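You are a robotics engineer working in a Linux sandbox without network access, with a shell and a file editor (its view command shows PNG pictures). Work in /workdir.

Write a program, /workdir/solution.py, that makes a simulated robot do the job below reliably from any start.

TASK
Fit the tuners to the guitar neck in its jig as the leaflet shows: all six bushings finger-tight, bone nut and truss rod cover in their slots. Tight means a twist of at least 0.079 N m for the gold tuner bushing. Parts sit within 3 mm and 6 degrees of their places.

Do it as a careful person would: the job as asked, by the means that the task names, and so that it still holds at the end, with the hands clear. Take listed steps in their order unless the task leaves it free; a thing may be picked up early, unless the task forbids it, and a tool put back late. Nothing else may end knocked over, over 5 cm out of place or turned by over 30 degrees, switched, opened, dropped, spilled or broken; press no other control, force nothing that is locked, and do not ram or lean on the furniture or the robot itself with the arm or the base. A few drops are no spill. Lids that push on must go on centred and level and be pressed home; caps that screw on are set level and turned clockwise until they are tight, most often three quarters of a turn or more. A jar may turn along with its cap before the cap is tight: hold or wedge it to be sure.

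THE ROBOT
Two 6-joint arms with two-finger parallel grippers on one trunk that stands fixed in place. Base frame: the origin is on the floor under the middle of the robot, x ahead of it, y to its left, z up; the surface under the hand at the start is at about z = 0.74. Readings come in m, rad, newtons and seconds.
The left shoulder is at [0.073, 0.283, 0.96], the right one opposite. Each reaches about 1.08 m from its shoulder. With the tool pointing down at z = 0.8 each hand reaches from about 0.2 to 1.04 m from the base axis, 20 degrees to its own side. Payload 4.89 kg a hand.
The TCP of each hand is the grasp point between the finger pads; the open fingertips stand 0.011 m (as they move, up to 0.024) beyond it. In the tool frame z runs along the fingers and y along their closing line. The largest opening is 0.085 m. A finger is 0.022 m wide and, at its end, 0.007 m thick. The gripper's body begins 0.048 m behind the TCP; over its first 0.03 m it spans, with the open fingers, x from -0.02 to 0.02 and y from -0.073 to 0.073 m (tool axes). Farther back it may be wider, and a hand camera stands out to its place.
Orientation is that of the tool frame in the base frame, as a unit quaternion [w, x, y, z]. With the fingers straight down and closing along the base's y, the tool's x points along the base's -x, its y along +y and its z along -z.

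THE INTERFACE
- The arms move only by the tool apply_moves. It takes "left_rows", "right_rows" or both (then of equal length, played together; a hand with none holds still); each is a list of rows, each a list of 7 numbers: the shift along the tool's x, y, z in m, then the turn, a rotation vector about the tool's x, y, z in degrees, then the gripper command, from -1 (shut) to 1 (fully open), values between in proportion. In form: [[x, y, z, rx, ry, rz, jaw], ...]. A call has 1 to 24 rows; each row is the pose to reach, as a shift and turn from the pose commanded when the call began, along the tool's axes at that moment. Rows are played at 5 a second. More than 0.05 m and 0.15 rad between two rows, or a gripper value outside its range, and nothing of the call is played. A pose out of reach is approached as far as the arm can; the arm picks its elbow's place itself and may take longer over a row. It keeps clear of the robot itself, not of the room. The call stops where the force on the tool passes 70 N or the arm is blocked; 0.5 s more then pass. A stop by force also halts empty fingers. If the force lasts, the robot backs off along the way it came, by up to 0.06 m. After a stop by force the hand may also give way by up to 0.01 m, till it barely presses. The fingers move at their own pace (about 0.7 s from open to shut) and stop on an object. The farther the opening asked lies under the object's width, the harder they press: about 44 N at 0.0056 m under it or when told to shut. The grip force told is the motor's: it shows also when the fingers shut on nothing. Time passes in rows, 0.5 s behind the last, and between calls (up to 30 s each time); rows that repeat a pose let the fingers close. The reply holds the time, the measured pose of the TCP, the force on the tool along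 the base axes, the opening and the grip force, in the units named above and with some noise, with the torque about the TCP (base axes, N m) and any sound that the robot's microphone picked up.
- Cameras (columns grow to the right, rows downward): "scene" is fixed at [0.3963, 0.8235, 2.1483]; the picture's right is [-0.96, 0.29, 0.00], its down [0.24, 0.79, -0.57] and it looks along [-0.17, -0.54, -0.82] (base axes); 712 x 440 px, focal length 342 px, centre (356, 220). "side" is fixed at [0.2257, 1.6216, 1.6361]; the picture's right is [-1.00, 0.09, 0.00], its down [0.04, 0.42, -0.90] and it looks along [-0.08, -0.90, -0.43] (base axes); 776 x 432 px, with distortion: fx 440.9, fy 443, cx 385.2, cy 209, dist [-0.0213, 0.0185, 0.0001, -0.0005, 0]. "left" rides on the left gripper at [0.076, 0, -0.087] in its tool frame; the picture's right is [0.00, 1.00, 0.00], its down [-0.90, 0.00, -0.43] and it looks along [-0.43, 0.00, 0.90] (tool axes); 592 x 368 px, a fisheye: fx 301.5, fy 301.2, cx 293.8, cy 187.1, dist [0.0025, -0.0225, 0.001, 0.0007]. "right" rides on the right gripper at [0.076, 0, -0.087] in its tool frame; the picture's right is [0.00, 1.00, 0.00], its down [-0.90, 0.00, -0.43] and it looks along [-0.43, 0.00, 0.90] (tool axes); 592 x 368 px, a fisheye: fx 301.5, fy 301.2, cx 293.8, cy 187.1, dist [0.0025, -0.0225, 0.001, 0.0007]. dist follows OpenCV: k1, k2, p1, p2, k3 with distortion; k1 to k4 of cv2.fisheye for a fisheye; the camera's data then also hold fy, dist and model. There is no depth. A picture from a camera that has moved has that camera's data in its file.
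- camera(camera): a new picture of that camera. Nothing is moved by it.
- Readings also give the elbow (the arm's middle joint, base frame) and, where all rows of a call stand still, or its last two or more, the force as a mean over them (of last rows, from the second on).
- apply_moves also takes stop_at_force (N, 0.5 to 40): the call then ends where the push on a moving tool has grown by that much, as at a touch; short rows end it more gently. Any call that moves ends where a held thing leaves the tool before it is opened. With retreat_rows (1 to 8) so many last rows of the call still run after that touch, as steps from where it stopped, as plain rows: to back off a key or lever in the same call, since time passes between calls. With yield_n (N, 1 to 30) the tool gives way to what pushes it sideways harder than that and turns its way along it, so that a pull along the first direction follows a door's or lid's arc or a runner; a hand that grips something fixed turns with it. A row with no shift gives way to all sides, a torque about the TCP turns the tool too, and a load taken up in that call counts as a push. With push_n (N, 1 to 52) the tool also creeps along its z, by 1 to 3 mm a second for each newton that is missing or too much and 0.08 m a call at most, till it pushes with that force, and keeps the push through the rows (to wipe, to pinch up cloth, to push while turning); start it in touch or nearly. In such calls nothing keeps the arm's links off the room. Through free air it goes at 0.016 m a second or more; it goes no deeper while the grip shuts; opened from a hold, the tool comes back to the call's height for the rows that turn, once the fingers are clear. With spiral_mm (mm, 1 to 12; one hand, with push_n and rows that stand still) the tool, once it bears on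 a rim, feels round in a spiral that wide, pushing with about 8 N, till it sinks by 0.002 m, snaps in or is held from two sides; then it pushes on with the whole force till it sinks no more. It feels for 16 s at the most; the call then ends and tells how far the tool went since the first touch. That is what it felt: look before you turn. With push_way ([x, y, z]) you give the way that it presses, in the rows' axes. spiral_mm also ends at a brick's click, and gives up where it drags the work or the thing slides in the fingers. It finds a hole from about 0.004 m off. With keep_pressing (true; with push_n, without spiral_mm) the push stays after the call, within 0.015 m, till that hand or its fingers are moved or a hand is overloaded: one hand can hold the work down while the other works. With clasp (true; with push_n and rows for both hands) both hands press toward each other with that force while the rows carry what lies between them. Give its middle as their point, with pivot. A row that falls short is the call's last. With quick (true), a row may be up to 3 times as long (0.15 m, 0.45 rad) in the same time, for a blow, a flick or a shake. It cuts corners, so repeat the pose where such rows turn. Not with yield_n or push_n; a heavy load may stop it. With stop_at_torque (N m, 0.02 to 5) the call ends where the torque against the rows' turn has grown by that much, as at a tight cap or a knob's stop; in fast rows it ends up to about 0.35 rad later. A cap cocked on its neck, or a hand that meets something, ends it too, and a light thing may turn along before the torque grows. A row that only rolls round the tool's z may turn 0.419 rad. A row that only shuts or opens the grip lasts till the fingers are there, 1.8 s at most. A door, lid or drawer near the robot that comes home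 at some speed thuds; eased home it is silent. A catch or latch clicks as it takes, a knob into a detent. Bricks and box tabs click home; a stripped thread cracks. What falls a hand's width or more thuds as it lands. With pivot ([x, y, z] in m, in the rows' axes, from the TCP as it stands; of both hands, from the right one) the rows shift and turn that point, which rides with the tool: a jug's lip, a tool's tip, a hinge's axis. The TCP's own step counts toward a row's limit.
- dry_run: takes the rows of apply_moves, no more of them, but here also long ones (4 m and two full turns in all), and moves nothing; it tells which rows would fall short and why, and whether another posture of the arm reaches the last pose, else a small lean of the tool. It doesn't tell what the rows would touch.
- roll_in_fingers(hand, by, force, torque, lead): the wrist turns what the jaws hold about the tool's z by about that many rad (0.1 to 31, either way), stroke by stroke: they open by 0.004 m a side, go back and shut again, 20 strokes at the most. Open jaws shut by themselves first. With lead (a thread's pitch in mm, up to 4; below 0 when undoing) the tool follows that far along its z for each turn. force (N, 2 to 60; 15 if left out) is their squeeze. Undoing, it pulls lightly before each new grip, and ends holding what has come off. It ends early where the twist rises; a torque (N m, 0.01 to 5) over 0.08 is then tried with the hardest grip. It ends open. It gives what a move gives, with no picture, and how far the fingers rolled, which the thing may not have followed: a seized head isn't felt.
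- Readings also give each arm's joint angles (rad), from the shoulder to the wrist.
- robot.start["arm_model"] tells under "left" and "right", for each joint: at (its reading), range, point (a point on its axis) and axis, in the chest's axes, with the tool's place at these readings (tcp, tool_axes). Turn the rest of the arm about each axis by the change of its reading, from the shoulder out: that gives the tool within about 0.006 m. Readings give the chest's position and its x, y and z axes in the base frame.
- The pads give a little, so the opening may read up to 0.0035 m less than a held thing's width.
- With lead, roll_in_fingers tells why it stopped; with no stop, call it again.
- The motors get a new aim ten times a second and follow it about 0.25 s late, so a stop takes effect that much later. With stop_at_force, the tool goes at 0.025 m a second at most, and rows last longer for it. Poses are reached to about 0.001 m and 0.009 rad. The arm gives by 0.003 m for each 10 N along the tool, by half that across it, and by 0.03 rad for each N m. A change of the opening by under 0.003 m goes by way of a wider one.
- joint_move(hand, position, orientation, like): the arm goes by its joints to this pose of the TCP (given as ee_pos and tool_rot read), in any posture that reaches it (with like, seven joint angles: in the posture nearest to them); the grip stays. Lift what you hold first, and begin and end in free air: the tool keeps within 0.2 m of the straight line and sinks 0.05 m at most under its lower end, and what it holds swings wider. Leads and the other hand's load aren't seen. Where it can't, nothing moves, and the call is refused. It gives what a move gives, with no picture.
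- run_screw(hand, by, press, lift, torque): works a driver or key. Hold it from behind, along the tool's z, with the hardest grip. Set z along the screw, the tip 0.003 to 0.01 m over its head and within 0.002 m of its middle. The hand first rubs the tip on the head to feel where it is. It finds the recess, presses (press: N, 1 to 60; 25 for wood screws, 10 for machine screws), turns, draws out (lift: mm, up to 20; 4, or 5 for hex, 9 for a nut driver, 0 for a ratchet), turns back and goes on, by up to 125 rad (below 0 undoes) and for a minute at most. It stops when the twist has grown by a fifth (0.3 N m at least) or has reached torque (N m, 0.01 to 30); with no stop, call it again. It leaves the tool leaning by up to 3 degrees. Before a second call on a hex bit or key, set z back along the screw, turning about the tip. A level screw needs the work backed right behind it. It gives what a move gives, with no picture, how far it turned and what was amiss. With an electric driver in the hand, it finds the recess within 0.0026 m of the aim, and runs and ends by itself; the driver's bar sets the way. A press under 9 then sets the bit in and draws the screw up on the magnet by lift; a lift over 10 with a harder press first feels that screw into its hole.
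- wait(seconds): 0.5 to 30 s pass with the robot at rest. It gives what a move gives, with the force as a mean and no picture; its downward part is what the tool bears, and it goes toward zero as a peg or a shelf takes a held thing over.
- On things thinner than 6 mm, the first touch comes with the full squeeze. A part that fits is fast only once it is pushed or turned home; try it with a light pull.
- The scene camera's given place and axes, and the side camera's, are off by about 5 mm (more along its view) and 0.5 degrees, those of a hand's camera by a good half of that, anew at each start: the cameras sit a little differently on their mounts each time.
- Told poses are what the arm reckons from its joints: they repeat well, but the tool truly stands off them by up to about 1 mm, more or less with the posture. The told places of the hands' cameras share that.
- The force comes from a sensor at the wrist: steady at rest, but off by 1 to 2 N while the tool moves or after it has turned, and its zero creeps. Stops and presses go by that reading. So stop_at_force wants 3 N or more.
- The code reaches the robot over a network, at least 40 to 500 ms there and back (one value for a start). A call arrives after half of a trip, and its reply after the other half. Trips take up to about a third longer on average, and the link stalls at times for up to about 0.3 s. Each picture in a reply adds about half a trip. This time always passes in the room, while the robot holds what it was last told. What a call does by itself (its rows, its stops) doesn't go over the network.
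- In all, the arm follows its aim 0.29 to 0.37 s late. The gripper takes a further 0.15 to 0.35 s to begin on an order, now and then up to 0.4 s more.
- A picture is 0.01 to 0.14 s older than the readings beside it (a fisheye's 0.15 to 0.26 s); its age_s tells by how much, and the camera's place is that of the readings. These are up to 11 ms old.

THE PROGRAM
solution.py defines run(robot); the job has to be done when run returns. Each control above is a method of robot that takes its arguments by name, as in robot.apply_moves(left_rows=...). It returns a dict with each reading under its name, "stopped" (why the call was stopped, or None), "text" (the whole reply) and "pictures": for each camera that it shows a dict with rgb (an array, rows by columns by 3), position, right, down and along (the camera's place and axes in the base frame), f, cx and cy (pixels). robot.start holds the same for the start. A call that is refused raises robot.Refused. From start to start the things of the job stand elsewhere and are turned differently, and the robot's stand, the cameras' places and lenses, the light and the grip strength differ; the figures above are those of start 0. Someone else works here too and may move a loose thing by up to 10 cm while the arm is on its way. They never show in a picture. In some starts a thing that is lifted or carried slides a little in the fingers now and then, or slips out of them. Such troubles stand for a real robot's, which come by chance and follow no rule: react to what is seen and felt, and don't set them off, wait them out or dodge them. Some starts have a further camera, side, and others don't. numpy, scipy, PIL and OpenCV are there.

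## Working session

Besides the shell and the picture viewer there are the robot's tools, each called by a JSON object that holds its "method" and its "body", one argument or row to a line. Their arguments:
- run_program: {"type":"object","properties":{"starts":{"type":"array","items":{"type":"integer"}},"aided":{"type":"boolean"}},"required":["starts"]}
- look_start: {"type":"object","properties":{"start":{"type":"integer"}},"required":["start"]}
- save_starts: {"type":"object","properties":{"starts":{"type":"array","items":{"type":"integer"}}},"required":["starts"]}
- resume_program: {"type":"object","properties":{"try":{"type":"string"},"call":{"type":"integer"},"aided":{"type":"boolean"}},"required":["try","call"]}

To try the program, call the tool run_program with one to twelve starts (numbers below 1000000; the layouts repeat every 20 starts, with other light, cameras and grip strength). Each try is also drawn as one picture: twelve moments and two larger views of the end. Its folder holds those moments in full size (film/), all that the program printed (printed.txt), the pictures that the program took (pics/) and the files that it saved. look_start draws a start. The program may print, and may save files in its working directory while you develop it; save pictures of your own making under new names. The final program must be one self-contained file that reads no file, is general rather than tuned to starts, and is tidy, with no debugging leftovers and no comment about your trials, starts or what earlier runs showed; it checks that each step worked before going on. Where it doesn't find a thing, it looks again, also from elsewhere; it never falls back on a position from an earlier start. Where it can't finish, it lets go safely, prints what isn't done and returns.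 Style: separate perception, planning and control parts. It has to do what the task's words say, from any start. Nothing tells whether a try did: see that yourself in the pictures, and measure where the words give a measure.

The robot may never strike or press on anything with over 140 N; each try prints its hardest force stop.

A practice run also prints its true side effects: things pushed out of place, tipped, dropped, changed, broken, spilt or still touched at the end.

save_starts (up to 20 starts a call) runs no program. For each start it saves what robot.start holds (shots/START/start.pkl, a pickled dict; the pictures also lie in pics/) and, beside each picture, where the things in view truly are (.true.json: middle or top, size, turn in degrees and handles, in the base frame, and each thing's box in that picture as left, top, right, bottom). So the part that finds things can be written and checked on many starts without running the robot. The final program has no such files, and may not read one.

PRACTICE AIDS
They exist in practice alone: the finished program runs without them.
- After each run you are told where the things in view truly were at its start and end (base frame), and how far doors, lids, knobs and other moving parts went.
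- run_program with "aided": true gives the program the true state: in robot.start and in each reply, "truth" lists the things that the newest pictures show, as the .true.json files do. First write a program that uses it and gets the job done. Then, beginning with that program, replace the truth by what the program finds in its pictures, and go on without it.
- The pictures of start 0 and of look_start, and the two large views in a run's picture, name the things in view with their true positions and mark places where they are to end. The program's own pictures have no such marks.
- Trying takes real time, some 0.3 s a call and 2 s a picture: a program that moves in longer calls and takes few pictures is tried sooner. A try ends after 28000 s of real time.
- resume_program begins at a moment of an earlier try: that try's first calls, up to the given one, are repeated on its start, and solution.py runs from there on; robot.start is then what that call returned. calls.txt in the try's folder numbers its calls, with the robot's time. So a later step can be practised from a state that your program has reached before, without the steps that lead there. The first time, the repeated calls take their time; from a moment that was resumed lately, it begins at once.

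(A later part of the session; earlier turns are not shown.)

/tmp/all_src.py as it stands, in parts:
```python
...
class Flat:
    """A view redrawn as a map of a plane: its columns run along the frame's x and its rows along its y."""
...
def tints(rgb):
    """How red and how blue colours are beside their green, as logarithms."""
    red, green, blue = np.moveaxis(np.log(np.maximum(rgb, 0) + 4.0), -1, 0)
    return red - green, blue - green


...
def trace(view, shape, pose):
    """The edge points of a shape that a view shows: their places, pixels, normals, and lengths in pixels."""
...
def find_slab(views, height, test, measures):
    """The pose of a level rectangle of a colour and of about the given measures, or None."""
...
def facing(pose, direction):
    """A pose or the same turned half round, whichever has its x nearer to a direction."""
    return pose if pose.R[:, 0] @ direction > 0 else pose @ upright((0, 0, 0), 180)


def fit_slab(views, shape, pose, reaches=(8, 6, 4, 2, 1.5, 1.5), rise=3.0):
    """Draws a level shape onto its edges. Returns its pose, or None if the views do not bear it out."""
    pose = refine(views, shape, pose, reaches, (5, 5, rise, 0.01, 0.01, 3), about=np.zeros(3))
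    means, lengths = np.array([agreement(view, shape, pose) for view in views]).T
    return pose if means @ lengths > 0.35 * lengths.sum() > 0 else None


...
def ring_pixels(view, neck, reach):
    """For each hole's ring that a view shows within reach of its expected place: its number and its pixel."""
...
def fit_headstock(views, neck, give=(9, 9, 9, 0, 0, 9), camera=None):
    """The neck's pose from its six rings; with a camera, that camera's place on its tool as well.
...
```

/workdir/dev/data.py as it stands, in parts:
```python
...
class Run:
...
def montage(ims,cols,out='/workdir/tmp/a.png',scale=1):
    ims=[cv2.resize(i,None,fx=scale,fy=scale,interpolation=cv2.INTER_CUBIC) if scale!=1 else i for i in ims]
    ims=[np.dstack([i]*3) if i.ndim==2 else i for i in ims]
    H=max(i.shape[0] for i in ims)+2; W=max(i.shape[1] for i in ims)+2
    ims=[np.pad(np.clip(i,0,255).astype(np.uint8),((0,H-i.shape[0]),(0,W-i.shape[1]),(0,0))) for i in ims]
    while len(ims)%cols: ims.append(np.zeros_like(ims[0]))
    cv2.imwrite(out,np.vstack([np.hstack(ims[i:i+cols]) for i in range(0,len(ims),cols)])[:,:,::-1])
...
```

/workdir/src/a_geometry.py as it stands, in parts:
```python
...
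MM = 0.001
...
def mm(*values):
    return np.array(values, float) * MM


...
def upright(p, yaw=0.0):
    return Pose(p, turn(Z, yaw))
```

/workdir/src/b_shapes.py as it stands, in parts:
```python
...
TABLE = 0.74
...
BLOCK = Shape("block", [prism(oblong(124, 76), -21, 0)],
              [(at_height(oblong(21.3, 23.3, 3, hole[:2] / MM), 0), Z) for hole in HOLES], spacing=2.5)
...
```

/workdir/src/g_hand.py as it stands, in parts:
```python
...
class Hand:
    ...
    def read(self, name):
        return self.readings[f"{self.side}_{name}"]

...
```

{"method": "run_program", "body": {
  "starts": [20,21,22,24,26,28,29,30,31,36,37,39],
  "aided": true
}}

```text
start 20: the program ran to its end; ended at 2696 s after 1462 calls; force stops 0; side effects: none; picture: runs/022_start20/film.png
truly, at the start (base frame, m): maple guitar neck middle [0.624, -0.249, 0.776], turned -92.0 degrees; tuner middle [0.641, 0.307, 0.76], turned 45.0 degrees; tuner middle [0.809, 0.119, 0.77], turned 60.0 degrees; tuner middle [0.708, 0.253, 0.77], turned 52.0 degrees; tuner middle [0.867, 0.233, 0.77], turned -90.0 degrees; tuner middle [0.702, 0.316, 0.76], turned 24.0 degrees; tuner middle [0.941, 0.206, 0.76], turned 135.0 degrees; slotted bone nut middle [0.614, 0.223, 0.758], turned 0.0 degrees; cream truss rod cover middle [0.787, 0.319, 0.745], turned 58.0 degrees; gold tuner bushing middle [0.613, 0.124, 0.755], turned -104.0 degrees; gold tuner bushing middle [0.793, 0.241, 0.755], turned 19.0 degrees; gold tuner bushing middle [0.847, 0.289, 0.745], turned -61.0 degrees; gold tuner bushing middle [0.923, 0.14, 0.747], turned 5.0 degrees; neck board middle [0.624, -0.255, 0.752], turned -92.0 degrees; tuner jig middle [0.8, -0.262, 0.768], turned -90.0 degrees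; red tuner board middle [0.75, 0.187, 0.749], turned -90.0 degrees
truly, at the end (base frame, m): maple guitar neck middle [0.852, -0.102, 0.766], turned -120.0 degrees; tuner middle [0.838, 0.01, 0.777], turned 180.0 degrees; tuner middle [0.835, 0.05, 0.779], turned -91.0 degrees; tuner middle [0.988, 0.063, 0.76], turned 56.0 degrees; tuner middle [0.76, 0.01, 0.778], turned -166.0 degrees; tuner middle [0.928, 0.092, 0.76], turned -88.0 degrees; tuner middle [0.765, 0.045, 0.787], turned -90.0 degrees; slotted bone nut middle [0.614, 0.223, 0.758], turned 0.0 degrees; cream truss rod cover middle [0.787, 0.319, 0.745], turned 58.0 degrees; gold tuner bushing middle [0.784, 0.013, 0.781], turned 166.0 degrees; gold tuner bushing middle [0.797, 0.001, 0.781], turned 121.0 degrees; gold tuner bushing middle [0.805, -0.011, 0.779], turned -61.0 degrees; neck board middle [0.624, -0.255, 0.752], turned -92.0 degrees
Setback with the neck: the neck does not lie in its place on the jig
Setback with the bushings: the bushing does not sit in its seat
Setback with the bushings: the fingers closed to 0.0 mm at a bushing
Setback with the bushings: the fingers met something at a bushing
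Setback with the bushings: the bushing does not sit in its seat
Setback with the bushings: the bushing is not where it was
Setback with the bushings: the right hand fell short of its goal
Setback with the bushings: the right hand fell short of its goal
Setback with the bushings: the bushing does not sit in its seat
Setback with the bushings: the fingers met something at a bushing
Setback with the bushings: the fingers met something at a bushing
Setback with the bushings: the bushing does not sit in its seat
Setback with the bushings: the bushing does not sit in its seat
Setback with the bushings: no bushing is in sight
Setback with the bushings: no bushing is in sight
Setback with the bushings: no bushing is in sight
Setback with the bushings: no bushing is in sight
Setback with the bushings: no bushing is in sight
Not done: the bushings, the bone nut, the truss rod cover
sim 2696 s, calls 1462, pics 597, cpu 177, real 3719

start 21: the program ran to its end; ended at 1420 s after 718 calls; force stops 0; side effects: none; picture: runs/022_start21/film.png
truly, at the start (base frame, m): maple guitar neck middle [0.519, -0.21, 0.776], turned -90.0 degrees; tuner middle [0.758, 0.277, 0.77], turned 38.0 degrees; tuner middle [0.621, 0.27, 0.77], turned 101.0 degrees; tuner middle [0.844, 0.304, 0.75], turned -74.0 degrees; tuner middle [0.847, 0.355, 0.76], turned 162.0 degrees; tuner middle [0.526, 0.131, 0.751], turned 92.0 degrees; tuner middle [0.581, 0.206, 0.77], turned 65.0 degrees; slotted bone nut middle [0.514, 0.273, 0.758], turned 0.0 degrees; cream truss rod cover middle [0.461, 0.19, 0.745], turned -17.0 degrees; gold tuner bushing middle [0.607, 0.308, 0.755], turned -136.0 degrees; gold tuner bushing middle [0.599, 0.136, 0.745], turned -98.0 degrees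; gold tuner bushing middle [0.968, 0.224, 0.745], turned -178.0 degrees; gold tuner bushing middle [0.668, 0.318, 0.745], turned 16.0 degrees; gold tuner bushing middle [0.611, -0.03, 0.745], turned 169.0 degrees; gold tuner bushing middle [0.757, 0.341, 0.745], turned 73.0 degrees; neck board middle [0.518, -0.216, 0.752], turned -90.0 degrees
truly, at the end (base frame, m): maple guitar neck middle [0.708, -0.174, 0.798], turned -91.0 degrees; tuner middle [0.745, 0.036, 0.794], turned 85.0 degrees; tuner middle [0.747, 0.076, 0.794], turned 90.0 degrees; tuner middle [0.679, 0.116, 0.793], turned -94.0 degrees; tuner middle [0.747, 0.116, 0.793], turned 97.0 degrees; tuner middle [0.678, 0.075, 0.794], turned -87.0 degrees; tuner middle [0.677, 0.036, 0.794], turned -85.0 degrees; slotted bone nut middle [0.697, 0.019, 0.804], turned -89.0 degrees; cream truss rod cover middle [0.461, 0.19, 0.745], turned -17.0 degrees; gold tuner bushing middle [0.732, 0.037, 0.804], turned 114.0 degrees; gold tuner bushing middle [0.691, 0.076, 0.809], turned -75.0 degrees; gold tuner bushing middle [0.734, 0.116, 0.809], turned 172.0 degrees; gold tuner bushing middle [0.69, 0.038, 0.809], turned -87.0 degrees; gold tuner bushing middle [0.692, 0.117, 0.808], turned 162.0 degrees; gold tuner bushing middle [0.734, 0.076, 0.81], turned 45.0 degrees; neck board middle [0.518, -0.216, 0.752], turned -90.0 degrees
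Setback with the bushings: the bushing has turned in the fingers
Setback with the bone nut: the nut has turned in the fingers
Setback with the bone nut: the left hand was stopped: stopped in row 2 (left hand): the held thing left the tool; the commanded pose is now the measured one
Setback with the bone nut: the nut does not sit in its seat
Setback with the bone nut: the right hand was stopped: stopped in row 7 (right hand): the held thing left the tool; the commanded pose is now the measured one
Setback with the bone nut: the fingers closed to 0.0 mm at a nut
Setback with the bone nut: the fingers closed to 0.0 mm at a nut
Setback with the bone nut: the fingers closed to 0.0 mm at a nut
Setback with the bone nut: the fingers closed to 0.0 mm at a nut
Not done: the bone nut, the truss rod cover
sim 1420 s, calls 718, pics 232, cpu 64, real 2087

start 22: the program ran to its end; ended at 1215 s after 511 calls; force stops 0; side effects: none; picture: runs/022_start22/film.png
truly, at the start (base frame, m): maple guitar neck middle [0.493, -0.387, 0.776], turned -91.0 degrees; tuner middle [0.723, 0.272, 0.76], turned 75.0 degrees; tuner middle [0.759, 0.008, 0.76], turned -116.0 degrees; tuner middle [0.555, 0.234, 0.762], turned -138.0 degrees; tuner middle [0.464, 0.074, 0.771], turned -137.0 degrees; tuner middle [0.467, 0.268, 0.76], turned -129.0 degrees; tuner middle [0.75, -0.094, 0.76], turned 103.0 degrees; slotted bone nut middle [0.464, 0.173, 0.758], turned 0.0 degrees; cream truss rod cover middle [0.679, 0.051, 0.745], turned -161.0 degrees; gold tuner bushing middle [0.91, 0.162, 0.745], turned -161.0 degrees; gold tuner bushing middle [0.532, 0.168, 0.755], turned -56.0 degrees; gold tuner bushing middle [0.607, 0.238, 0.745], turned 35.0 degrees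; gold tuner bushing middle [0.406, 0.092, 0.745], turned 38.0 degrees; gold tuner bushing middle [0.735, 0.155, 0.755], turned -109.0 degrees; gold tuner bushing middle [0.427, 0.172, 0.747], turned 81.0 degrees; tuner jig middle [0.65, -0.312, 0.768], turned -90.0 degrees
truly, at the end (base frame, m): maple guitar neck middle [0.651, -0.306, 0.794], turned -90.0 degrees; tuner middle [0.684, -0.095, 0.789], turned 86.0 degrees; tuner middle [0.616, -0.094, 0.789], turned -90.0 degrees; tuner middle [0.616, -0.018, 0.789], turned -90.0 degrees; tuner middle [0.684, -0.018, 0.789], turned 90.0 degrees; tuner middle [0.616, -0.056, 0.789], turned -90.0 degrees; tuner middle [0.685, -0.056, 0.789], turned 90.0 degrees; slotted bone nut middle [0.652, -0.156, 0.805], turned -90.0 degrees; cream truss rod cover middle [0.65, -0.125, 0.795], turned -89.0 degrees; gold tuner bushing middle [0.672, -0.056, 0.804], turned 166.0 degrees; gold tuner bushing middle [0.671, -0.094, 0.798], turned -130.0 degrees; gold tuner bushing middle [0.671, -0.018, 0.804], turned 30.0 degrees; gold tuner bushing middle [0.63, -0.094, 0.804], turned 31.0 degrees; gold tuner bushing middle [0.63, -0.056, 0.804], turned -150.0 degrees; gold tuner bushing middle [0.63, -0.018, 0.804], turned 45.0 degrees; neck board middle [0.493, -0.393, 0.752], turned -91.0 degrees
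Setback with the bushings: the fingers closed to 0.0 mm at a bushing
All is fitted.
sim 1215 s, calls 511, pics 157, cpu 38, real 1618

start 24: the program ran to its end; ended at 1330 s after 677 calls; force stops 0; side effects: none; picture: runs/022_start24/film.png
truly, at the start (base frame, m): maple guitar neck middle [0.563, -0.238, 0.776], turned -89.0 degrees; tuner middle [0.807, 0.39, 0.76], turned 7.0 degrees; tuner middle [0.577, 0.216, 0.77], turned 82.0 degrees; tuner middle [0.653, 0.228, 0.77], turned 87.0 degrees; tuner middle [0.747, 0.423, 0.76], turned -94.0 degrees; tuner middle [0.603, 0.319, 0.77], turned -107.0 degrees; tuner middle [0.791, 0.019, 0.76], turned 13.0 degrees; slotted bone nut middle [0.514, 0.323, 0.758], turned 0.0 degrees; cream truss rod cover middle [0.549, 0.418, 0.745], turned 30.0 degrees; gold tuner bushing middle [0.471, 0.227, 0.745], turned 53.0 degrees; gold tuner bushing middle [0.801, 0.219, 0.755], turned -71.0 degrees; gold tuner bushing middle [0.817, 0.293, 0.747], turned -86.0 degrees; gold tuner bushing middle [0.506, 0.218, 0.755], turned 54.0 degrees; gold tuner bushing middle [0.616, 0.174, 0.745], turned -171.0 degrees; gold tuner bushing middle [0.668, 0.425, 0.745], turned -115.0 degrees; red tuner board middle [0.65, 0.287, 0.749], turned -90.0 degrees
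truly, at the end (base frame, m): maple guitar neck middle [0.77, 0.011, 0.777], turned -73.0 degrees; tuner middle [0.663, 0.237, 0.786], turned -65.0 degrees; tuner middle [0.726, 0.26, 0.781], turned 112.0 degrees; tuner middle [0.738, 0.222, 0.784], turned 104.0 degrees; tuner middle [0.657, 0.266, 0.788], turned -26.0 degrees; tuner middle [0.674, 0.203, 0.783], turned -72.0 degrees; tuner middle [0.716, 0.293, 0.783], turned 100.0 degrees; slotted bone nut middle [0.691, 0.261, 0.8], turned -26.0 degrees; cream truss rod cover middle [0.549, 0.418, 0.745], turned 30.0 degrees; gold tuner bushing middle [0.705, 0.29, 0.8], turned 57.0 degrees; gold tuner bushing middle [0.715, 0.254, 0.797], turned -50.0 degrees; gold tuner bushing middle [0.676, 0.242, 0.8], turned 128.0 degrees; gold tuner bushing middle [0.664, 0.277, 0.803], turned 49.0 degrees; gold tuner bushing middle [0.726, 0.219, 0.795], turned 147.0 degrees; gold tuner bushing middle [0.688, 0.206, 0.798], turned -117.0 degrees; neck board middle [0.563, -0.244, 0.752], turned -89.0 degrees
Setback with the bushings: the fingers closed to 6.9 mm at a bushing
Setback with the bushings: the fingers closed to 2.8 mm at a bushing
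Setback with the bone nut: the nut does not sit in its seat
Setback with the bone nut: the right hand fell short of its goal
Setback with the bone nut: the right hand fell short of its goal
Setback with the bone nut: the right hand fell short of its goal
Setback with the bone nut: the right hand fell short of its goal
Setback with the bone nut: the fingers closed to 0.0 mm at a nut
Setback with the bone nut: the fingers closed to 0.0 mm at a nut
Setback with the bone nut: the nut is not where it was
Not done: the bone nut, the truss rod cover
sim 1330 s, calls 677, pics 236, cpu 71, real 1930

start 26: the program ran to its end; ended at 1166 s after 599 calls; force stops 0; side effects: none; picture: runs/022_start26/film.png
truly, at the start (base frame, m): maple guitar neck middle [0.563, -0.214, 0.776], turned -90.0 degrees; tuner middle [0.597, 0.333, 0.77], turned 175.0 degrees; tuner middle [0.869, 0.345, 0.76], turned 5.0 degrees; tuner middle [0.747, 0.389, 0.76], turned 159.0 degrees; tuner middle [0.744, 0.29, 0.77], turned 21.0 degrees; tuner middle [0.502, 0.4, 0.76], turned 166.0 degrees; tuner middle [0.85, 0.359, 0.75], turned -70.0 degrees; slotted bone nut middle [0.514, 0.323, 0.758], turned 0.0 degrees; cream truss rod cover middle [0.512, 0.215, 0.755], turned 91.0 degrees; gold tuner bushing middle [0.913, 0.311, 0.745], turned -41.0 degrees; gold tuner bushing middle [0.475, 0.074, 0.745], turned 127.0 degrees; gold tuner bushing middle [0.463, -0.08, 0.745], turned -99.0 degrees; gold tuner bushing middle [0.509, 0.273, 0.755], turned -68.0 degrees; gold tuner bushing middle [0.612, 0.197, 0.745], turned 30.0 degrees; gold tuner bushing middle [0.472, 0.181, 0.745], turned 164.0 degrees; neck board middle [0.562, -0.22, 0.752], turned -90.0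 degrees
truly, at the end (base frame, m): maple guitar neck middle [0.701, -0.155, 0.797], turned -90.0 degrees; tuner middle [0.734, 0.057, 0.794], turned 87.0 degrees; tuner middle [0.665, 0.094, 0.789], turned -89.0 degrees; tuner middle [0.665, 0.132, 0.789], turned -87.0 degrees; tuner middle [0.665, 0.057, 0.789], turned -91.0 degrees; tuner middle [0.735, 0.095, 0.791], turned 90.0 degrees; tuner middle [0.733, 0.132, 0.789], turned 89.0 degrees; slotted bone nut middle [0.698, -0.005, 0.809], turned -90.0 degrees; cream truss rod cover middle [0.51, 0.22, 0.755], turned 90.0 degrees; gold tuner bushing middle [0.723, 0.096, 0.807], turned -74.0 degrees; gold tuner bushing middle [0.679, 0.132, 0.804], turned 107.0 degrees; gold tuner bushing middle [0.679, 0.094, 0.804], turned -134.0 degrees; gold tuner bushing middle [0.721, 0.057, 0.803], turned -47.0 degrees; gold tuner bushing middle [0.72, 0.132, 0.804], turned 102.0 degrees; gold tuner bushing middle [0.679, 0.056, 0.804], turned 164.0 degrees; red tuner board middle [0.649, 0.29, 0.749], turned -91.0 degrees
Setback with the bone nut: the nut does not sit in its seat
Setback with the bone nut: the right hand was stopped: stopped in row 3 (right hand): the held thing left the tool; the commanded pose is now the measured one
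Setback with the bone nut: the nut is not where it was
Setback with the bone nut: the fingers closed to 0.0 mm at a nut
Setback with the bone nut: the nut is not where it was
Setback with the bone nut: the fingers cannot get at a nut
Setback with the bone nut: the fingers cannot get at a nut
Setback with the bone nut: the nut is not where it was
Not done: the bone nut, the truss rod cover
sim 1166 s, calls 599, pics 209, cpu 63, real 1766

start 28: the program ran to its end; ended at 142 s after 106 calls; force stops 0; side effects: none; picture: runs/022_start28/film.png
truly, at the start (base frame, m): maple guitar neck middle [0.568, -0.448, 0.776], turned -90.0 degrees; tuner middle [0.529, 0.136, 0.76], turned 179.0 degrees; tuner middle [0.641, 0.227, 0.76], turned -130.0 degrees; tuner middle [0.726, 0.167, 0.763], turned -37.0 degrees; tuner middle [0.799, 0.111, 0.77], turned 29.0 degrees; tuner middle [0.888, -0.05, 0.76], turned -2.0 degrees; tuner middle [0.893, 0.084, 0.76], turned 95.0 degrees; slotted bone nut middle [0.564, 0.123, 0.758], turned 0.0 degrees; cream truss rod cover middle [0.514, -0.045, 0.745], turned -110.0 degrees; gold tuner bushing middle [0.58, 0.256, 0.745], turned 105.0 degrees; gold tuner bushing middle [0.928, 0.166, 0.745], turned -144.0 degrees; gold tuner bushing middle [0.977, 0.206, 0.745], turned 46.0 degrees; gold tuner bushing middle [0.727, 0.003, 0.745], turned -54.0 degrees; gold tuner bushing middle [0.66, -0.002, 0.745], turned 83.0 degrees; gold tuner bushing middle [0.66, -0.073, 0.745], turned -111.0 degrees; red tuner board middle [0.7, 0.087, 0.749], turned -90.0 degrees
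truly, at the end (base frame, m): maple guitar neck middle [0.568, -0.448, 0.776], turned -90.0 degrees; tuner middle [0.529, 0.136, 0.76], turned 179.0 degrees; tuner middle [0.641, 0.227, 0.76], turned -130.0 degrees; tuner middle [0.726, 0.167, 0.763], turned -37.0 degrees; tuner middle [0.799, 0.111, 0.77], turned 29.0 degrees; tuner middle [0.888, -0.05, 0.76], turned -2.0 degrees; tuner middle [0.893, 0.084, 0.76], turned 95.0 degrees; slotted bone nut middle [0.564, 0.123, 0.758], turned 0.0 degrees; cream truss rod cover middle [0.514, -0.045, 0.745], turned -110.0 degrees; gold tuner bushing middle [0.58, 0.256, 0.745], turned 105.0 degrees; gold tuner bushing middle [0.928, 0.166, 0.745], turned -144.0 degrees; gold tuner bushing middle [0.977, 0.206, 0.745], turned 46.0 degrees; gold tuner bushing middle [0.727, 0.003, 0.745], turned -54.0 degrees; gold tuner bushing middle [0.66, -0.002, 0.745], turned 83.0 degrees; gold tuner bushing middle [0.66, -0.073, 0.745], turned -111.0 degrees; neck board middle [0.568, -0.454, 0.752], turned -90.0 degrees
Setback with the look over the bench: the right camera does not make out the headstock's rings
Setback with the look over the bench: the right camera does not make out the headstock's rings
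Setback with the look over the bench: the right camera does not make out the headstock's rings
Setback with the look over the bench: the right camera does not make out the headstock's rings
Not done: the look over the bench, the tuners, the neck, the bushings, the bone nut, the truss rod cover
sim 142 s, calls 106, pics 48, cpu 5, real 232

start 29: the program ran to its end; ended at 1234 s after 541 calls; force stops 0; side effects: none; picture: runs/022_start29/film.png
truly, at the start (base frame, m): maple guitar neck middle [0.517, -0.345, 0.776], turned -91.0 degrees; tuner middle [0.573, 0.211, 0.77], turned -160.0 degrees; tuner middle [0.458, 0.262, 0.76], turned -71.0 degrees; tuner middle [0.631, 0.247, 0.76], turned 155.0 degrees; tuner middle [0.698, 0.262, 0.76], turned 164.0 degrees; tuner middle [0.774, 0.225, 0.76], turned 81.0 degrees; tuner middle [0.788, 0.085, 0.75], turned -71.0 degrees; slotted bone nut middle [0.464, 0.173, 0.758], turned 0.0 degrees; cream truss rod cover middle [0.43, 0.157, 0.747], turned -154.0 degrees; gold tuner bushing middle [0.88, 0.114, 0.745], turned 91.0 degrees; gold tuner bushing middle [0.421, -0.144, 0.745], turned -121.0 degrees; gold tuner bushing middle [0.413, 0.11, 0.745], turned -21.0 degrees; gold tuner bushing middle [0.766, 0.157, 0.747], turned -89.0 degrees; gold tuner bushing middle [0.764, -0.1, 0.745], turned -10.0 degrees; gold tuner bushing middle [0.442, 0.068, 0.755], turned -43.0 degrees; tuner jig middle [0.65, -0.312, 0.768], turned -90.0 degrees
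truly, at the end (base frame, m): maple guitar neck middle [0.65, -0.306, 0.794], turned -90.0 degrees; tuner middle [0.683, -0.095, 0.789], turned 86.0 degrees; tuner middle [0.616, -0.056, 0.789], turned -90.0 degrees; tuner middle [0.616, -0.095, 0.789], turned -90.0 degrees; tuner middle [0.684, -0.056, 0.789], turned 91.0 degrees; tuner middle [0.684, -0.018, 0.789], turned 91.0 degrees; tuner middle [0.616, -0.018, 0.789], turned -90.0 degrees; slotted bone nut middle [0.65, -0.156, 0.805], turned -90.0 degrees; cream truss rod cover middle [0.649, -0.126, 0.795], turned 91.0 degrees; gold tuner bushing middle [0.67, -0.018, 0.804], turned 88.0 degrees; gold tuner bushing middle [0.629, -0.018, 0.804], turned -150.0 degrees; gold tuner bushing middle [0.67, -0.094, 0.798], turned -65.0 degrees; gold tuner bushing middle [0.629, -0.056, 0.804], turned 20.0 degrees; gold tuner bushing middle [0.671, -0.056, 0.804], turned -29.0 degrees; gold tuner bushing middle [0.629, -0.095, 0.804], turned -91.0 degrees; neck board middle [0.517, -0.351, 0.752], turned -91.0 degrees
Setback with the tuners: the left hand was stopped: stopped in row 10 (left hand): the held thing left the tool; the commanded pose is now the measured one
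Setback with the neck: the right hand was stopped: stopped in row 7 (right hand): the held thing left the tool; the commanded pose is now the measured one
Setback with the neck: the neck is not where it was
All is fitted.
sim 1234 s, calls 541, pics 169, cpu 42, real 1708

start 30: the program ran to its end; ended at 1256 s after 717 calls; force stops 0; side effects: none; picture: runs/022_start30/film.png
truly, at the start (base frame, m): maple guitar neck middle [0.504, -0.333, 0.776], turned -92.0 degrees; tuner middle [0.553, 0.229, 0.771], turned 128.0 degrees; tuner middle [0.817, 0.135, 0.76], turned 119.0 degrees; tuner middle [0.751, 0.09, 0.762], turned 19.0 degrees; tuner middle [0.773, 0.207, 0.76], turned 5.0 degrees; tuner middle [0.725, 0.254, 0.77], turned 159.0 degrees; tuner middle [0.495, 0.309, 0.76], turned 19.0 degrees; slotted bone nut middle [0.464, 0.223, 0.758], turned 0.0 degrees; cream truss rod cover middle [0.411, -0.002, 0.745], turned -175.0 degrees; gold tuner bushing middle [0.678, 0.138, 0.755], turned 12.0 degrees; gold tuner bushing middle [0.403, 0.202, 0.745], turned -34.0 degrees; gold tuner bushing middle [0.448, 0.097, 0.745], turned 0.0 degrees; gold tuner bushing middle [0.632, 0.289, 0.745], turned 128.0 degrees; gold tuner bushing middle [0.496, 0.158, 0.755], turned -174.0 degrees; gold tuner bushing middle [0.414, 0.132, 0.745], turned -95.0 degrees; red tuner board middle [0.6, 0.187, 0.749], turned -90.0 degrees
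truly, at the end (base frame, m): maple guitar neck middle [0.65, -0.256, 0.794], turned -90.0 degrees; tuner middle [0.684, -0.045, 0.789], turned 86.0 degrees; tuner middle [0.685, -0.006, 0.789], turned 91.0 degrees; tuner middle [0.616, 0.032, 0.789], turned -91.0 degrees; tuner middle [0.616, -0.006, 0.789], turned -90.0 degrees; tuner middle [0.616, -0.044, 0.789], turned -90.0 degrees; tuner middle [0.685, 0.032, 0.789], turned 90.0 degrees; slotted bone nut middle [0.647, -0.063, 0.8], turned -79.0 degrees; cream truss rod cover middle [0.411, -0.002, 0.745], turned -175.0 degrees; gold tuner bushing middle [0.672, -0.006, 0.804], turned -32.0 degrees; gold tuner bushing middle [0.629, 0.032, 0.804], turned -91.0 degrees; gold tuner bushing middle [0.629, -0.006, 0.804], turned -120.0 degrees; gold tuner bushing middle [0.671, -0.044, 0.798], turned 54.0 degrees; gold tuner bushing middle [0.63, -0.044, 0.804], turned 180.0 degrees; gold tuner bushing middle [0.672, 0.032, 0.804], turned -92.0 degrees; neck board middle [0.504, -0.339, 0.752], turned -92.0 degrees
Setback with the tuners: the tuner is not where it was
Setback with the bone nut: the left hand was stopped: stopped in row 12 (left hand): the held thing left the tool; the commanded pose is now the measured one
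Setback with the bone nut: the nut is not where it was
Setback with the bone nut: the nut is not where it was
Setback with the bone nut: the fingers closed to 0.0 mm at a nut
Setback with the bone nut: the nut is not where it was
Setback with the bone nut: the fingers cannot get at a nut
Setback with the bone nut: the fingers closed to 0.0 mm at a nut
Setback with the bone nut: the fingers cannot get at a nut
Not done: the bone nut, the truss rod cover
sim 1256 s, calls 717, pics 264, cpu 85, real 1936

start 31: the program ran to its end; ended at 1379 s after 698 calls; force stops 0; side effects: none; picture: runs/022_start31/film.png
truly, at the start (base frame, m): maple guitar neck middle [0.525, -0.213, 0.776], turned -90.0 degrees; tuner middle [0.652, 0.306, 0.77], turned -109.0 degrees; tuner middle [0.838, 0.231, 0.76], turned -105.0 degrees; tuner middle [0.604, 0.187, 0.771], turned -128.0 degrees; tuner middle [0.832, 0.326, 0.75], turned -63.0 degrees; tuner middle [0.687, 0.374, 0.76], turned 27.0 degrees; tuner middle [0.551, 0.376, 0.76], turned -145.0 degrees; slotted bone nut middle [0.514, 0.273, 0.758], turned 0.0 degrees; cream truss rod cover middle [0.514, 0.202, 0.757], turned -90.0 degrees; gold tuner bushing middle [0.555, 0.177, 0.755], turned 179.0 degrees; gold tuner bushing middle [0.607, 0.104, 0.745], turned -58.0 degrees; gold tuner bushing middle [0.558, 0.334, 0.745], turned 104.0 degrees; gold tuner bushing middle [0.494, 0.333, 0.745], turned 71.0 degrees; gold tuner bushing middle [0.814, 0.154, 0.745], turned -13.0 degrees; gold tuner bushing middle [0.789, 0.09, 0.745], turned -73.0 degrees; tuner jig middle [0.7, -0.212, 0.768], turned -90.0 degrees
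truly, at the end (base frame, m): maple guitar neck middle [0.701, -0.206, 0.794], turned -90.0 degrees; tuner middle [0.667, 0.044, 0.789], turned -90.0 degrees; tuner middle [0.667, 0.082, 0.789], turned -90.0 degrees; tuner middle [0.667, 0.006, 0.789], turned -90.0 degrees; tuner middle [0.735, 0.082, 0.789], turned 90.0 degrees; tuner middle [0.735, 0.043, 0.789], turned 89.0 degrees; tuner middle [0.735, 0.005, 0.789], turned 86.0 degrees; slotted bone nut middle [0.689, 0.213, 0.753], turned -18.0 degrees; cream truss rod cover middle [0.514, 0.202, 0.757], turned -90.0 degrees; gold tuner bushing middle [0.722, 0.006, 0.798], turned 72.0 degrees; gold tuner bushing middle [0.68, 0.006, 0.804], turned -90.0 degrees; gold tuner bushing middle [0.68, 0.044, 0.804], turned 26.0 degrees; gold tuner bushing middle [0.68, 0.082, 0.804], turned 13.0 degrees; gold tuner bushing middle [0.722, 0.082, 0.804], turned 45.0 degrees; gold tuner bushing middle [0.722, 0.044, 0.804], turned -105.0 degrees; neck board middle [0.525, -0.219, 0.752], turned -90.0 degrees
Setback with the tuners: the left hand was stopped: stopped in row 8 (left hand): the held thing left the tool; the commanded pose is now the measured one
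Setback with the bushings: the left hand was stopped: stopped in row 1 (left hand): the held thing left the tool; the commanded pose is now the measured one
Setback with the bone nut: the nut does not sit in its seat
Setback with the bone nut: the fingers closed to 0.0 mm at a nut
Setback with the bone nut: the fingers closed to 0.0 mm at a nut
Setback with the bone nut: the nut is not where it was
Setback with the bone nut: the nut is not where it was
Setback with the bone nut: the nut is not where it was
Setback with the bone nut: the fingers closed to 0.0 mm at a nut
Setback with the bone nut: the fingers closed to 0.0 mm at a nut
Not done: the bone nut, the truss rod cover
sim 1379 s, calls 698, pics 223, cpu 76, real 1986

start 36: the program ran to its end; ended at 937 s after 483 calls; force stops 0; side effects: none; picture: runs/022_start36/film.png
truly, at the start (base frame, m): maple guitar neck middle [0.535, -0.263, 0.776], turned -91.0 degrees; tuner middle [0.524, 0.326, 0.76], turned 138.0 degrees; tuner middle [0.634, 0.333, 0.76], turned 98.0 degrees; tuner middle [0.58, 0.298, 0.76], turned 1.0 degrees; tuner middle [0.853, 0.14, 0.75], turned -59.0 degrees; tuner middle [0.754, 0.29, 0.75], turned -25.0 degrees; tuner middle [0.817, -0.026, 0.76], turned 68.0 degrees; slotted bone nut middle [0.514, 0.223, 0.758], turned 0.0 degrees; cream truss rod cover middle [0.473, 0.151, 0.745], turned -82.0 degrees; gold tuner bushing middle [0.921, 0.2, 0.745], turned 63.0 degrees; gold tuner bushing middle [0.682, 0.118, 0.755], turned -173.0 degrees; gold tuner bushing middle [0.658, 0.271, 0.745], turned 23.0 degrees; gold tuner bushing middle [0.947, 0.292, 0.745], turned 146.0 degrees; gold tuner bushing middle [0.627, 0.124, 0.755], turned 107.0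 degrees; gold tuner bushing middle [0.613, -0.082, 0.745], turned -170.0 degrees; neck board middle [0.535, -0.269, 0.752], turned -91.0 degrees
truly, at the end (base frame, m): maple guitar neck middle [0.535, -0.263, 0.776], turned -91.0 degrees; tuner middle [0.731, -0.006, 0.789], turned 90.0 degrees; tuner middle [0.732, 0.033, 0.789], turned 92.0 degrees; tuner middle [0.732, -0.044, 0.789], turned 90.0 degrees; tuner middle [0.853, 0.14, 0.75], turned -59.0 degrees; tuner middle [0.663, -0.044, 0.789], turned -91.0 degrees; tuner middle [0.816, 0.012, 0.75], turned -9.0 degrees; slotted bone nut middle [0.514, 0.223, 0.758], turned 0.0 degrees; cream truss rod cover middle [0.473, 0.151, 0.745], turned -82.0 degrees; gold tuner bushing middle [0.921, 0.2, 0.745], turned 63.0 degrees; gold tuner bushing middle [0.682, 0.118, 0.755], turned -173.0 degrees; gold tuner bushing middle [0.658, 0.271, 0.745], turned 23.0 degrees; gold tuner bushing middle [0.947, 0.292, 0.745], turned 146.0 degrees; gold tuner bushing middle [0.627, 0.124, 0.755], turned 107.0 degrees; gold tuner bushing middle [0.613, -0.082, 0.745], turned -170.0 degrees; neck board middle [0.535, -0.269, 0.752], turned -91.0 degrees
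Setback with the tuners: the left hand was stopped: stopped in row 8 (left hand): the held thing left the tool; the commanded pose is now the measured one
Setback with the tuners: the tuner does not sit in its seat
Setback with the tuners: the tuner does not go into its seat
Setback with the tuners: the tuner does not sit in its seat
Setback with the tuners: the tuner does not sit in its seat
Setback with the tuners: the tuner does not sit in its seat
Setback with the tuners: the tuner does not go into its seat
Setback with the tuners: the tuner does not sit in its seat
Setback with the tuners: the tuner does not sit in its seat
Setback with the tuners: the tuner does not sit in its seat
Setback with the tuners: the tuner does not sit in its seat
Setback with the tuners: the tuner does not sit in its seat
Setback with the tuners: the tuner does not sit in its seat
Setback with the tuners: the tuner does not sit in its seat
Setback with the tuners: the tuner does not sit in its seat
Not done: the tuners, the neck, the bushings, the bone nut, the truss rod cover
sim 937 s, calls 483, pics 144, cpu 38, real 1350

start 37: the program ran to its end; ended at 1359 s after 713 calls; force stops 0; side effects: none; picture: runs/022_start37/film.png
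truly, at the start (base frame, m): maple guitar neck middle [0.495, -0.398, 0.776], turned -95.0 degrees; tuner middle [0.495, 0.253, 0.76], turned 148.0 degrees; tuner middle [0.79, 0.227, 0.76], turned -69.0 degrees; tuner middle [0.639, 0.064, 0.77], turned 41.0 degrees; tuner middle [0.798, 0.153, 0.76], turned 131.0 degrees; tuner middle [0.765, -0.007, 0.76], turned 79.0 degrees; tuner middle [0.648, 0.245, 0.76], turned -104.0 degrees; slotted bone nut middle [0.464, 0.173, 0.758], turned 0.0 degrees; cream truss rod cover middle [0.717, 0.097, 0.755], turned -54.0 degrees; gold tuner bushing middle [0.701, 0.141, 0.755], turned 93.0 degrees; gold tuner bushing middle [0.588, 0.055, 0.745], turned -33.0 degrees; gold tuner bushing middle [0.464, 0.081, 0.755], turned -20.0 degrees; gold tuner bushing middle [0.419, -0.023, 0.745], turned 4.0 degrees; gold tuner bushing middle [0.862, 0.158, 0.745], turned 37.0 degrees; gold tuner bushing middle [0.417, 0.201, 0.745], turned 51.0 degrees; tuner jig middle [0.65, -0.312, 0.768], turned -90.0 degrees
truly, at the end (base frame, m): maple guitar neck middle [0.65, -0.306, 0.794], turned -90.0 degrees; tuner middle [0.684, -0.018, 0.789], turned 90.0 degrees; tuner middle [0.615, -0.094, 0.789], turned -90.0 degrees; tuner middle [0.616, -0.018, 0.789], turned -88.0 degrees; tuner middle [0.684, -0.056, 0.789], turned 90.0 degrees; tuner middle [0.616, -0.056, 0.789], turned -91.0 degrees; tuner middle [0.684, -0.095, 0.789], turned 86.0 degrees; slotted bone nut middle [0.649, -0.156, 0.805], turned -90.0 degrees; cream truss rod cover middle [0.649, -0.125, 0.795], turned -89.0 degrees; gold tuner bushing middle [0.671, -0.094, 0.798], turned 60.0 degrees; gold tuner bushing middle [0.629, -0.056, 0.804], turned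 -137.0 degrees; gold tuner bushing middle [0.629, -0.094, 0.804], turned -107.0 degrees; gold tuner bushing middle [0.629, -0.018, 0.804], turned -58.0 degrees; gold tuner bushing middle [0.67, -0.056, 0.804], turned 30.0 degrees; gold tuner bushing middle [0.671, -0.018, 0.804], turned 142.0 degrees; neck board middle [0.494, -0.404, 0.752], turned -95.0 degrees
Setback with the tuners: the left hand was stopped: stopped in row 8 (left hand): the held thing left the tool; the commanded pose is now the measured one
Setback with the tuners: the tuner does not go into its seat
Setback with the bone nut: the fingers cannot get at a nut
All is fitted.
sim 1359 s, calls 713, pics 249, cpu 84, real 2007

start 39: the program ran to its end; ended at 148 s after 106 calls; force stops 0; side effects: none; picture: runs/022_start39/film.png
truly, at the start (base frame, m): maple guitar neck middle [0.555, -0.196, 0.776], turned -89.0 degrees; tuner middle [0.733, 0.351, 0.75], turned -40.0 degrees; tuner middle [0.723, 0.212, 0.77], turned 96.0 degrees; tuner middle [0.842, 0.242, 0.76], turned 81.0 degrees; tuner middle [0.788, 0.183, 0.77], turned -8.0 degrees; tuner middle [0.779, 0.294, 0.77], turned -55.0 degrees; tuner middle [0.462, 0.11, 0.76], turned -17.0 degrees; slotted bone nut middle [0.509, 0.27, 0.758], turned 1.0 degrees; cream truss rod cover middle [0.544, 0.42, 0.745], turned 118.0 degrees; gold tuner bushing middle [0.585, 0.326, 0.745], turned 82.0 degrees; gold tuner bushing middle [0.727, 0.15, 0.747], turned -14.0 degrees; gold tuner bushing middle [0.609, 0.211, 0.755], turned -51.0 degrees; gold tuner bushing middle [0.478, 0.216, 0.747], turned -2.0 degrees; gold tuner bushing middle [0.735, 0.394, 0.745], turned 166.0 degrees; gold tuner bushing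 middle [0.832, 0.141, 0.745], turned 43.0 degrees; neck board middle [0.554, -0.202, 0.752], turned -89.0 degrees
truly, at the end (base frame, m): maple guitar neck middle [0.555, -0.196, 0.776], turned -89.0 degrees; tuner middle [0.733, 0.351, 0.75], turned -40.0 degrees; tuner middle [0.723, 0.212, 0.77], turned 96.0 degrees; tuner middle [0.842, 0.242, 0.76], turned 81.0 degrees; tuner middle [0.788, 0.183, 0.77], turned -8.0 degrees; tuner middle [0.779, 0.294, 0.77], turned -55.0 degrees; tuner middle [0.462, 0.11, 0.76], turned -17.0 degrees; slotted bone nut middle [0.509, 0.27, 0.758], turned 1.0 degrees; cream truss rod cover middle [0.544, 0.42, 0.745], turned 118.0 degrees; gold tuner bushing middle [0.585, 0.326, 0.745], turned 82.0 degrees; gold tuner bushing middle [0.727, 0.15, 0.747], turned -14.0 degrees; gold tuner bushing middle [0.609, 0.211, 0.755], turned -51.0 degrees; gold tuner bushing middle [0.478, 0.216, 0.747], turned -2.0 degrees; gold tuner bushing middle [0.735, 0.394, 0.745], turned 166.0 degrees; gold tuner bushing middle [0.832, 0.141, 0.745], turned 43.0 degrees
Setback with the look over the bench: the right camera does not make out the headstock's rings
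Setback with the look over the bench: the right camera does not make out the headstock's rings
Setback with the look over the bench: the right camera does not make out the headstock's rings
Setback with the look over the bench: the right camera does not make out the headstock's rings
Not done: the look over the bench, the tuners, the neck, the bushings, the bone nut, the truss rod cover
sim 148 s, calls 106, pics 48, cpu 5, real 250
```

```bash
cd /workdir; for s in 28 39; do grep -v ' \. ' runs/022_start$s/trace.txt | grep 'find_neck  =\|fit_headstock' | head -2 | cut -c1-200; done; cat > /tmp/a.py <<'EOF'
exec(open('/workdir/dev/data.py').read())
ims=[]
for s,p,yaw in ((28,[0.568,-0.198,0.778],90),(39,[0.551,0.054,0.778],91)):
    r=Run('/workdir/runs/022_start%d'%s); vs=[v for v in r.views if v.tag=='/survey'][:5]
    n=upright(p,yaw)
    for v in vs: ims.append(Flat(v,n,(0.16,0.11),0.5*MM).rgb); print(s,len(ring_pixels(v,n,9*MM)),end='; ')
    print(fit_headstock(vs,n,camera=None))
montage(ims,5)
EOF
python /tmp/a.py
```

```text
   20.4 #16      < find_neck  = P([ 0.5666 -0.3133  0.778 ] yaw 123.3 tilt 0.0) cpu 0.4
   32.4 #26      < fit_headstock [V, V, V, V, V], P([ 0.5666 -0.3133  0.778 ] yaw 123.3 tilt 0.0) = None cpu 0.1
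   21.5 #16      < find_neck  = P([0.4847 0.1091 0.778 ] yaw 104.0 tilt 0.0) cpu 0.4
   33.6 #26      < fit_headstock [V, V, V, V, V], P([0.4847 0.1091 0.778 ] yaw 104.0 tilt 0.0) = None cpu 0.2
28 1; 28 1; 28 5; 28 4; 28 6; None
39 6; 39 6; 39 5; 39 6; 39 2; None
```

View /workdir/tmp/a.png

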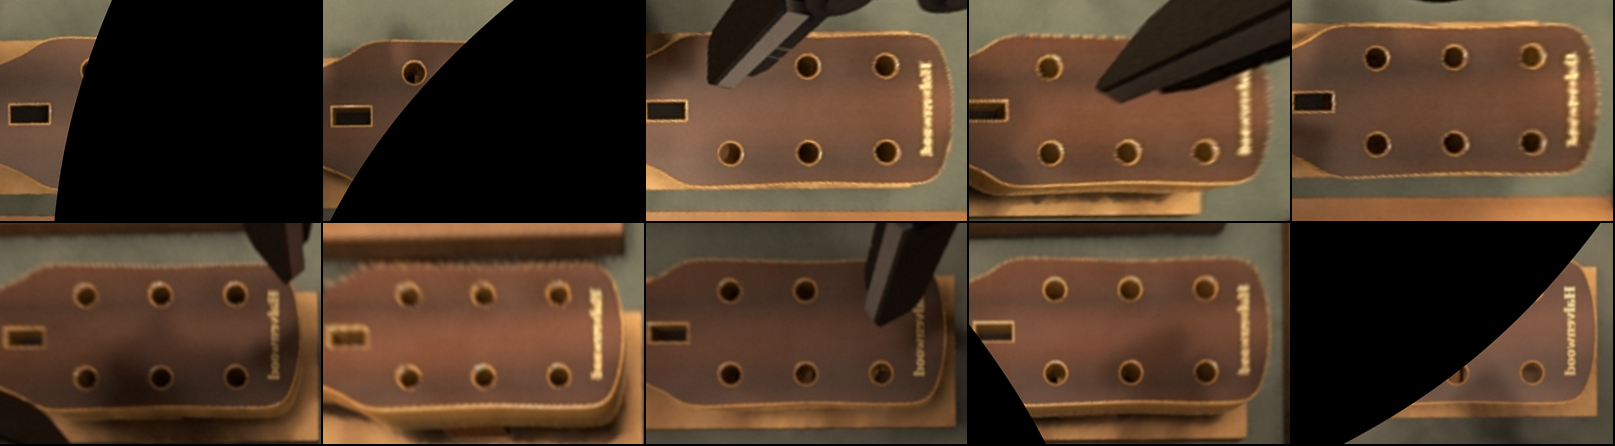

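```bash
cd /workdir; cat > /tmp/a.py <<'EOF'
exec(open('/workdir/dev/data.py').read())
ims=[]
import glob
for f in sorted(glob.glob('runs/022_*')):
    s=int(f[-2:]); r=Run(f); vs=[v for v in r.views if v.tag=='/survey/overlook'][:1]; sw=[v for v in r.views if v.tag=='/survey/sweep'][:6]
    jig = find_slab(vs, TABLE + 33.5 * MM, lambda rgb, _: np.subtract(*tints(rgb)) < -0.15, mm(124, 76))
    j2 = find_slab(sw, TABLE + 33.5 * MM, lambda rgb, _: np.subtract(*tints(rgb)) < -0.15, mm(124, 76))
    t=[t for v in vs+sw for t in v.truth if 'jig' in t['name']][0]; c=np.array(t['centre'])+[0,0.256,0]
    fj=lambda j: j and ((j.p-c)[:2]/MM,round(j.yaw%180,1))
    print(s,fj(jig),fj(j2),fj(j2 and fit_slab(sw,BLOCK,facing(j2,Y),rise=0.01)), [l.split('=')[1][:50] for l in open(f+'/trace.txt') if 'find_neck  =' in l][0])
    if s in(28,39): ims+=[vs[0].rgb,sw[0].rgb,sw[3].rgb]
montage(ims,3,scale=0.9)
EOF
python /tmp/a.py
```

```text
20 (array([-7., 11.]), 90.0) (array([-3., -2.]), 90.0) (array([-0.005, -1.474]), 90.1)  P([ 0.6295 -0.0009  0.778 ] yaw 88.0 tilt 0.0) cp
21 (array([ 3., -3.]), 90.0) (array([ 1., -0.]), 90.0) None  P([0.5241 0.0379 0.778 ] yaw 90.0 tilt 0.0) cpu 0
22 (array([ 0., -3.]), 90.0) (array([ 1., -2.]), 90.0) (array([ 2.522, -2.769]), 89.9)  P([ 0.5012 -0.1384  0.778 ] yaw 88.0 tilt 0.0) cp
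24 (array([-7., -4.]), 90.0) (array([-4., -2.]), 90.0) (array([-0.511, -2.693]), 90.2)  P([0.5596 0.0106 0.778 ] yaw 90.0 tilt 0.0) cpu 0
26 (array([-4., -2.]), 90.0) (array([-1., -4.]), 90.0) (array([ 0.961, -3.912]), 90.0)  P([0.5626 0.0329 0.778 ] yaw 90.0 tilt 0.0) cpu 0
28 (array([-25.858, -26.924]), 125.3) (array([-2., -3.]), 90.0) (array([-3.046, -1.858]), 89.8)  P([ 0.5666 -0.3133  0.778 ] yaw 123.3 tilt 0.0) c
29 (array([-3., -0.]), 90.0) (array([-4.,  1.]), 90.0) (array([-2.913,  1.458]), 90.1)  P([ 0.5206 -0.0941  0.778 ] yaw 88.0 tilt 0.0) cp
30 (array([-8.,  1.]), 90.0) (array([-7., -2.]), 90.0) None  P([ 0.5079 -0.0858  0.778 ] yaw 88.0 tilt 0.0) cp
31 (array([-1., -4.]), 90.0) (array([-2., -4.]), 90.0) (array([-1.551,  1.204]), 90.1)  P([0.5236 0.0313 0.778 ] yaw 90.0 tilt 0.0) cpu 0
36 (array([-4., -3.]), 90.0) (array([-2., -4.]), 90.0) (array([-0.979, -3.935]), 89.9)  P([ 0.5374 -0.0163  0.778 ] yaw 90.0 tilt 0.0) cp
37 (array([-1., -3.]), 90.0) (array([-4., -1.]), 90.0) (array([-3.066,  1.985]), 90.2)  P([ 0.5142 -0.1468  0.778 ] yaw 86.0 tilt 0.0) cp
39 (array([-0.,  1.]), 90.0) (array([ 0., -1.]), 90.0) (array([-0.529, -1.494]), 89.8)  P([0.4847 0.1091 0.778 ] yaw 104.0 tilt 0.0) cpu 
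```

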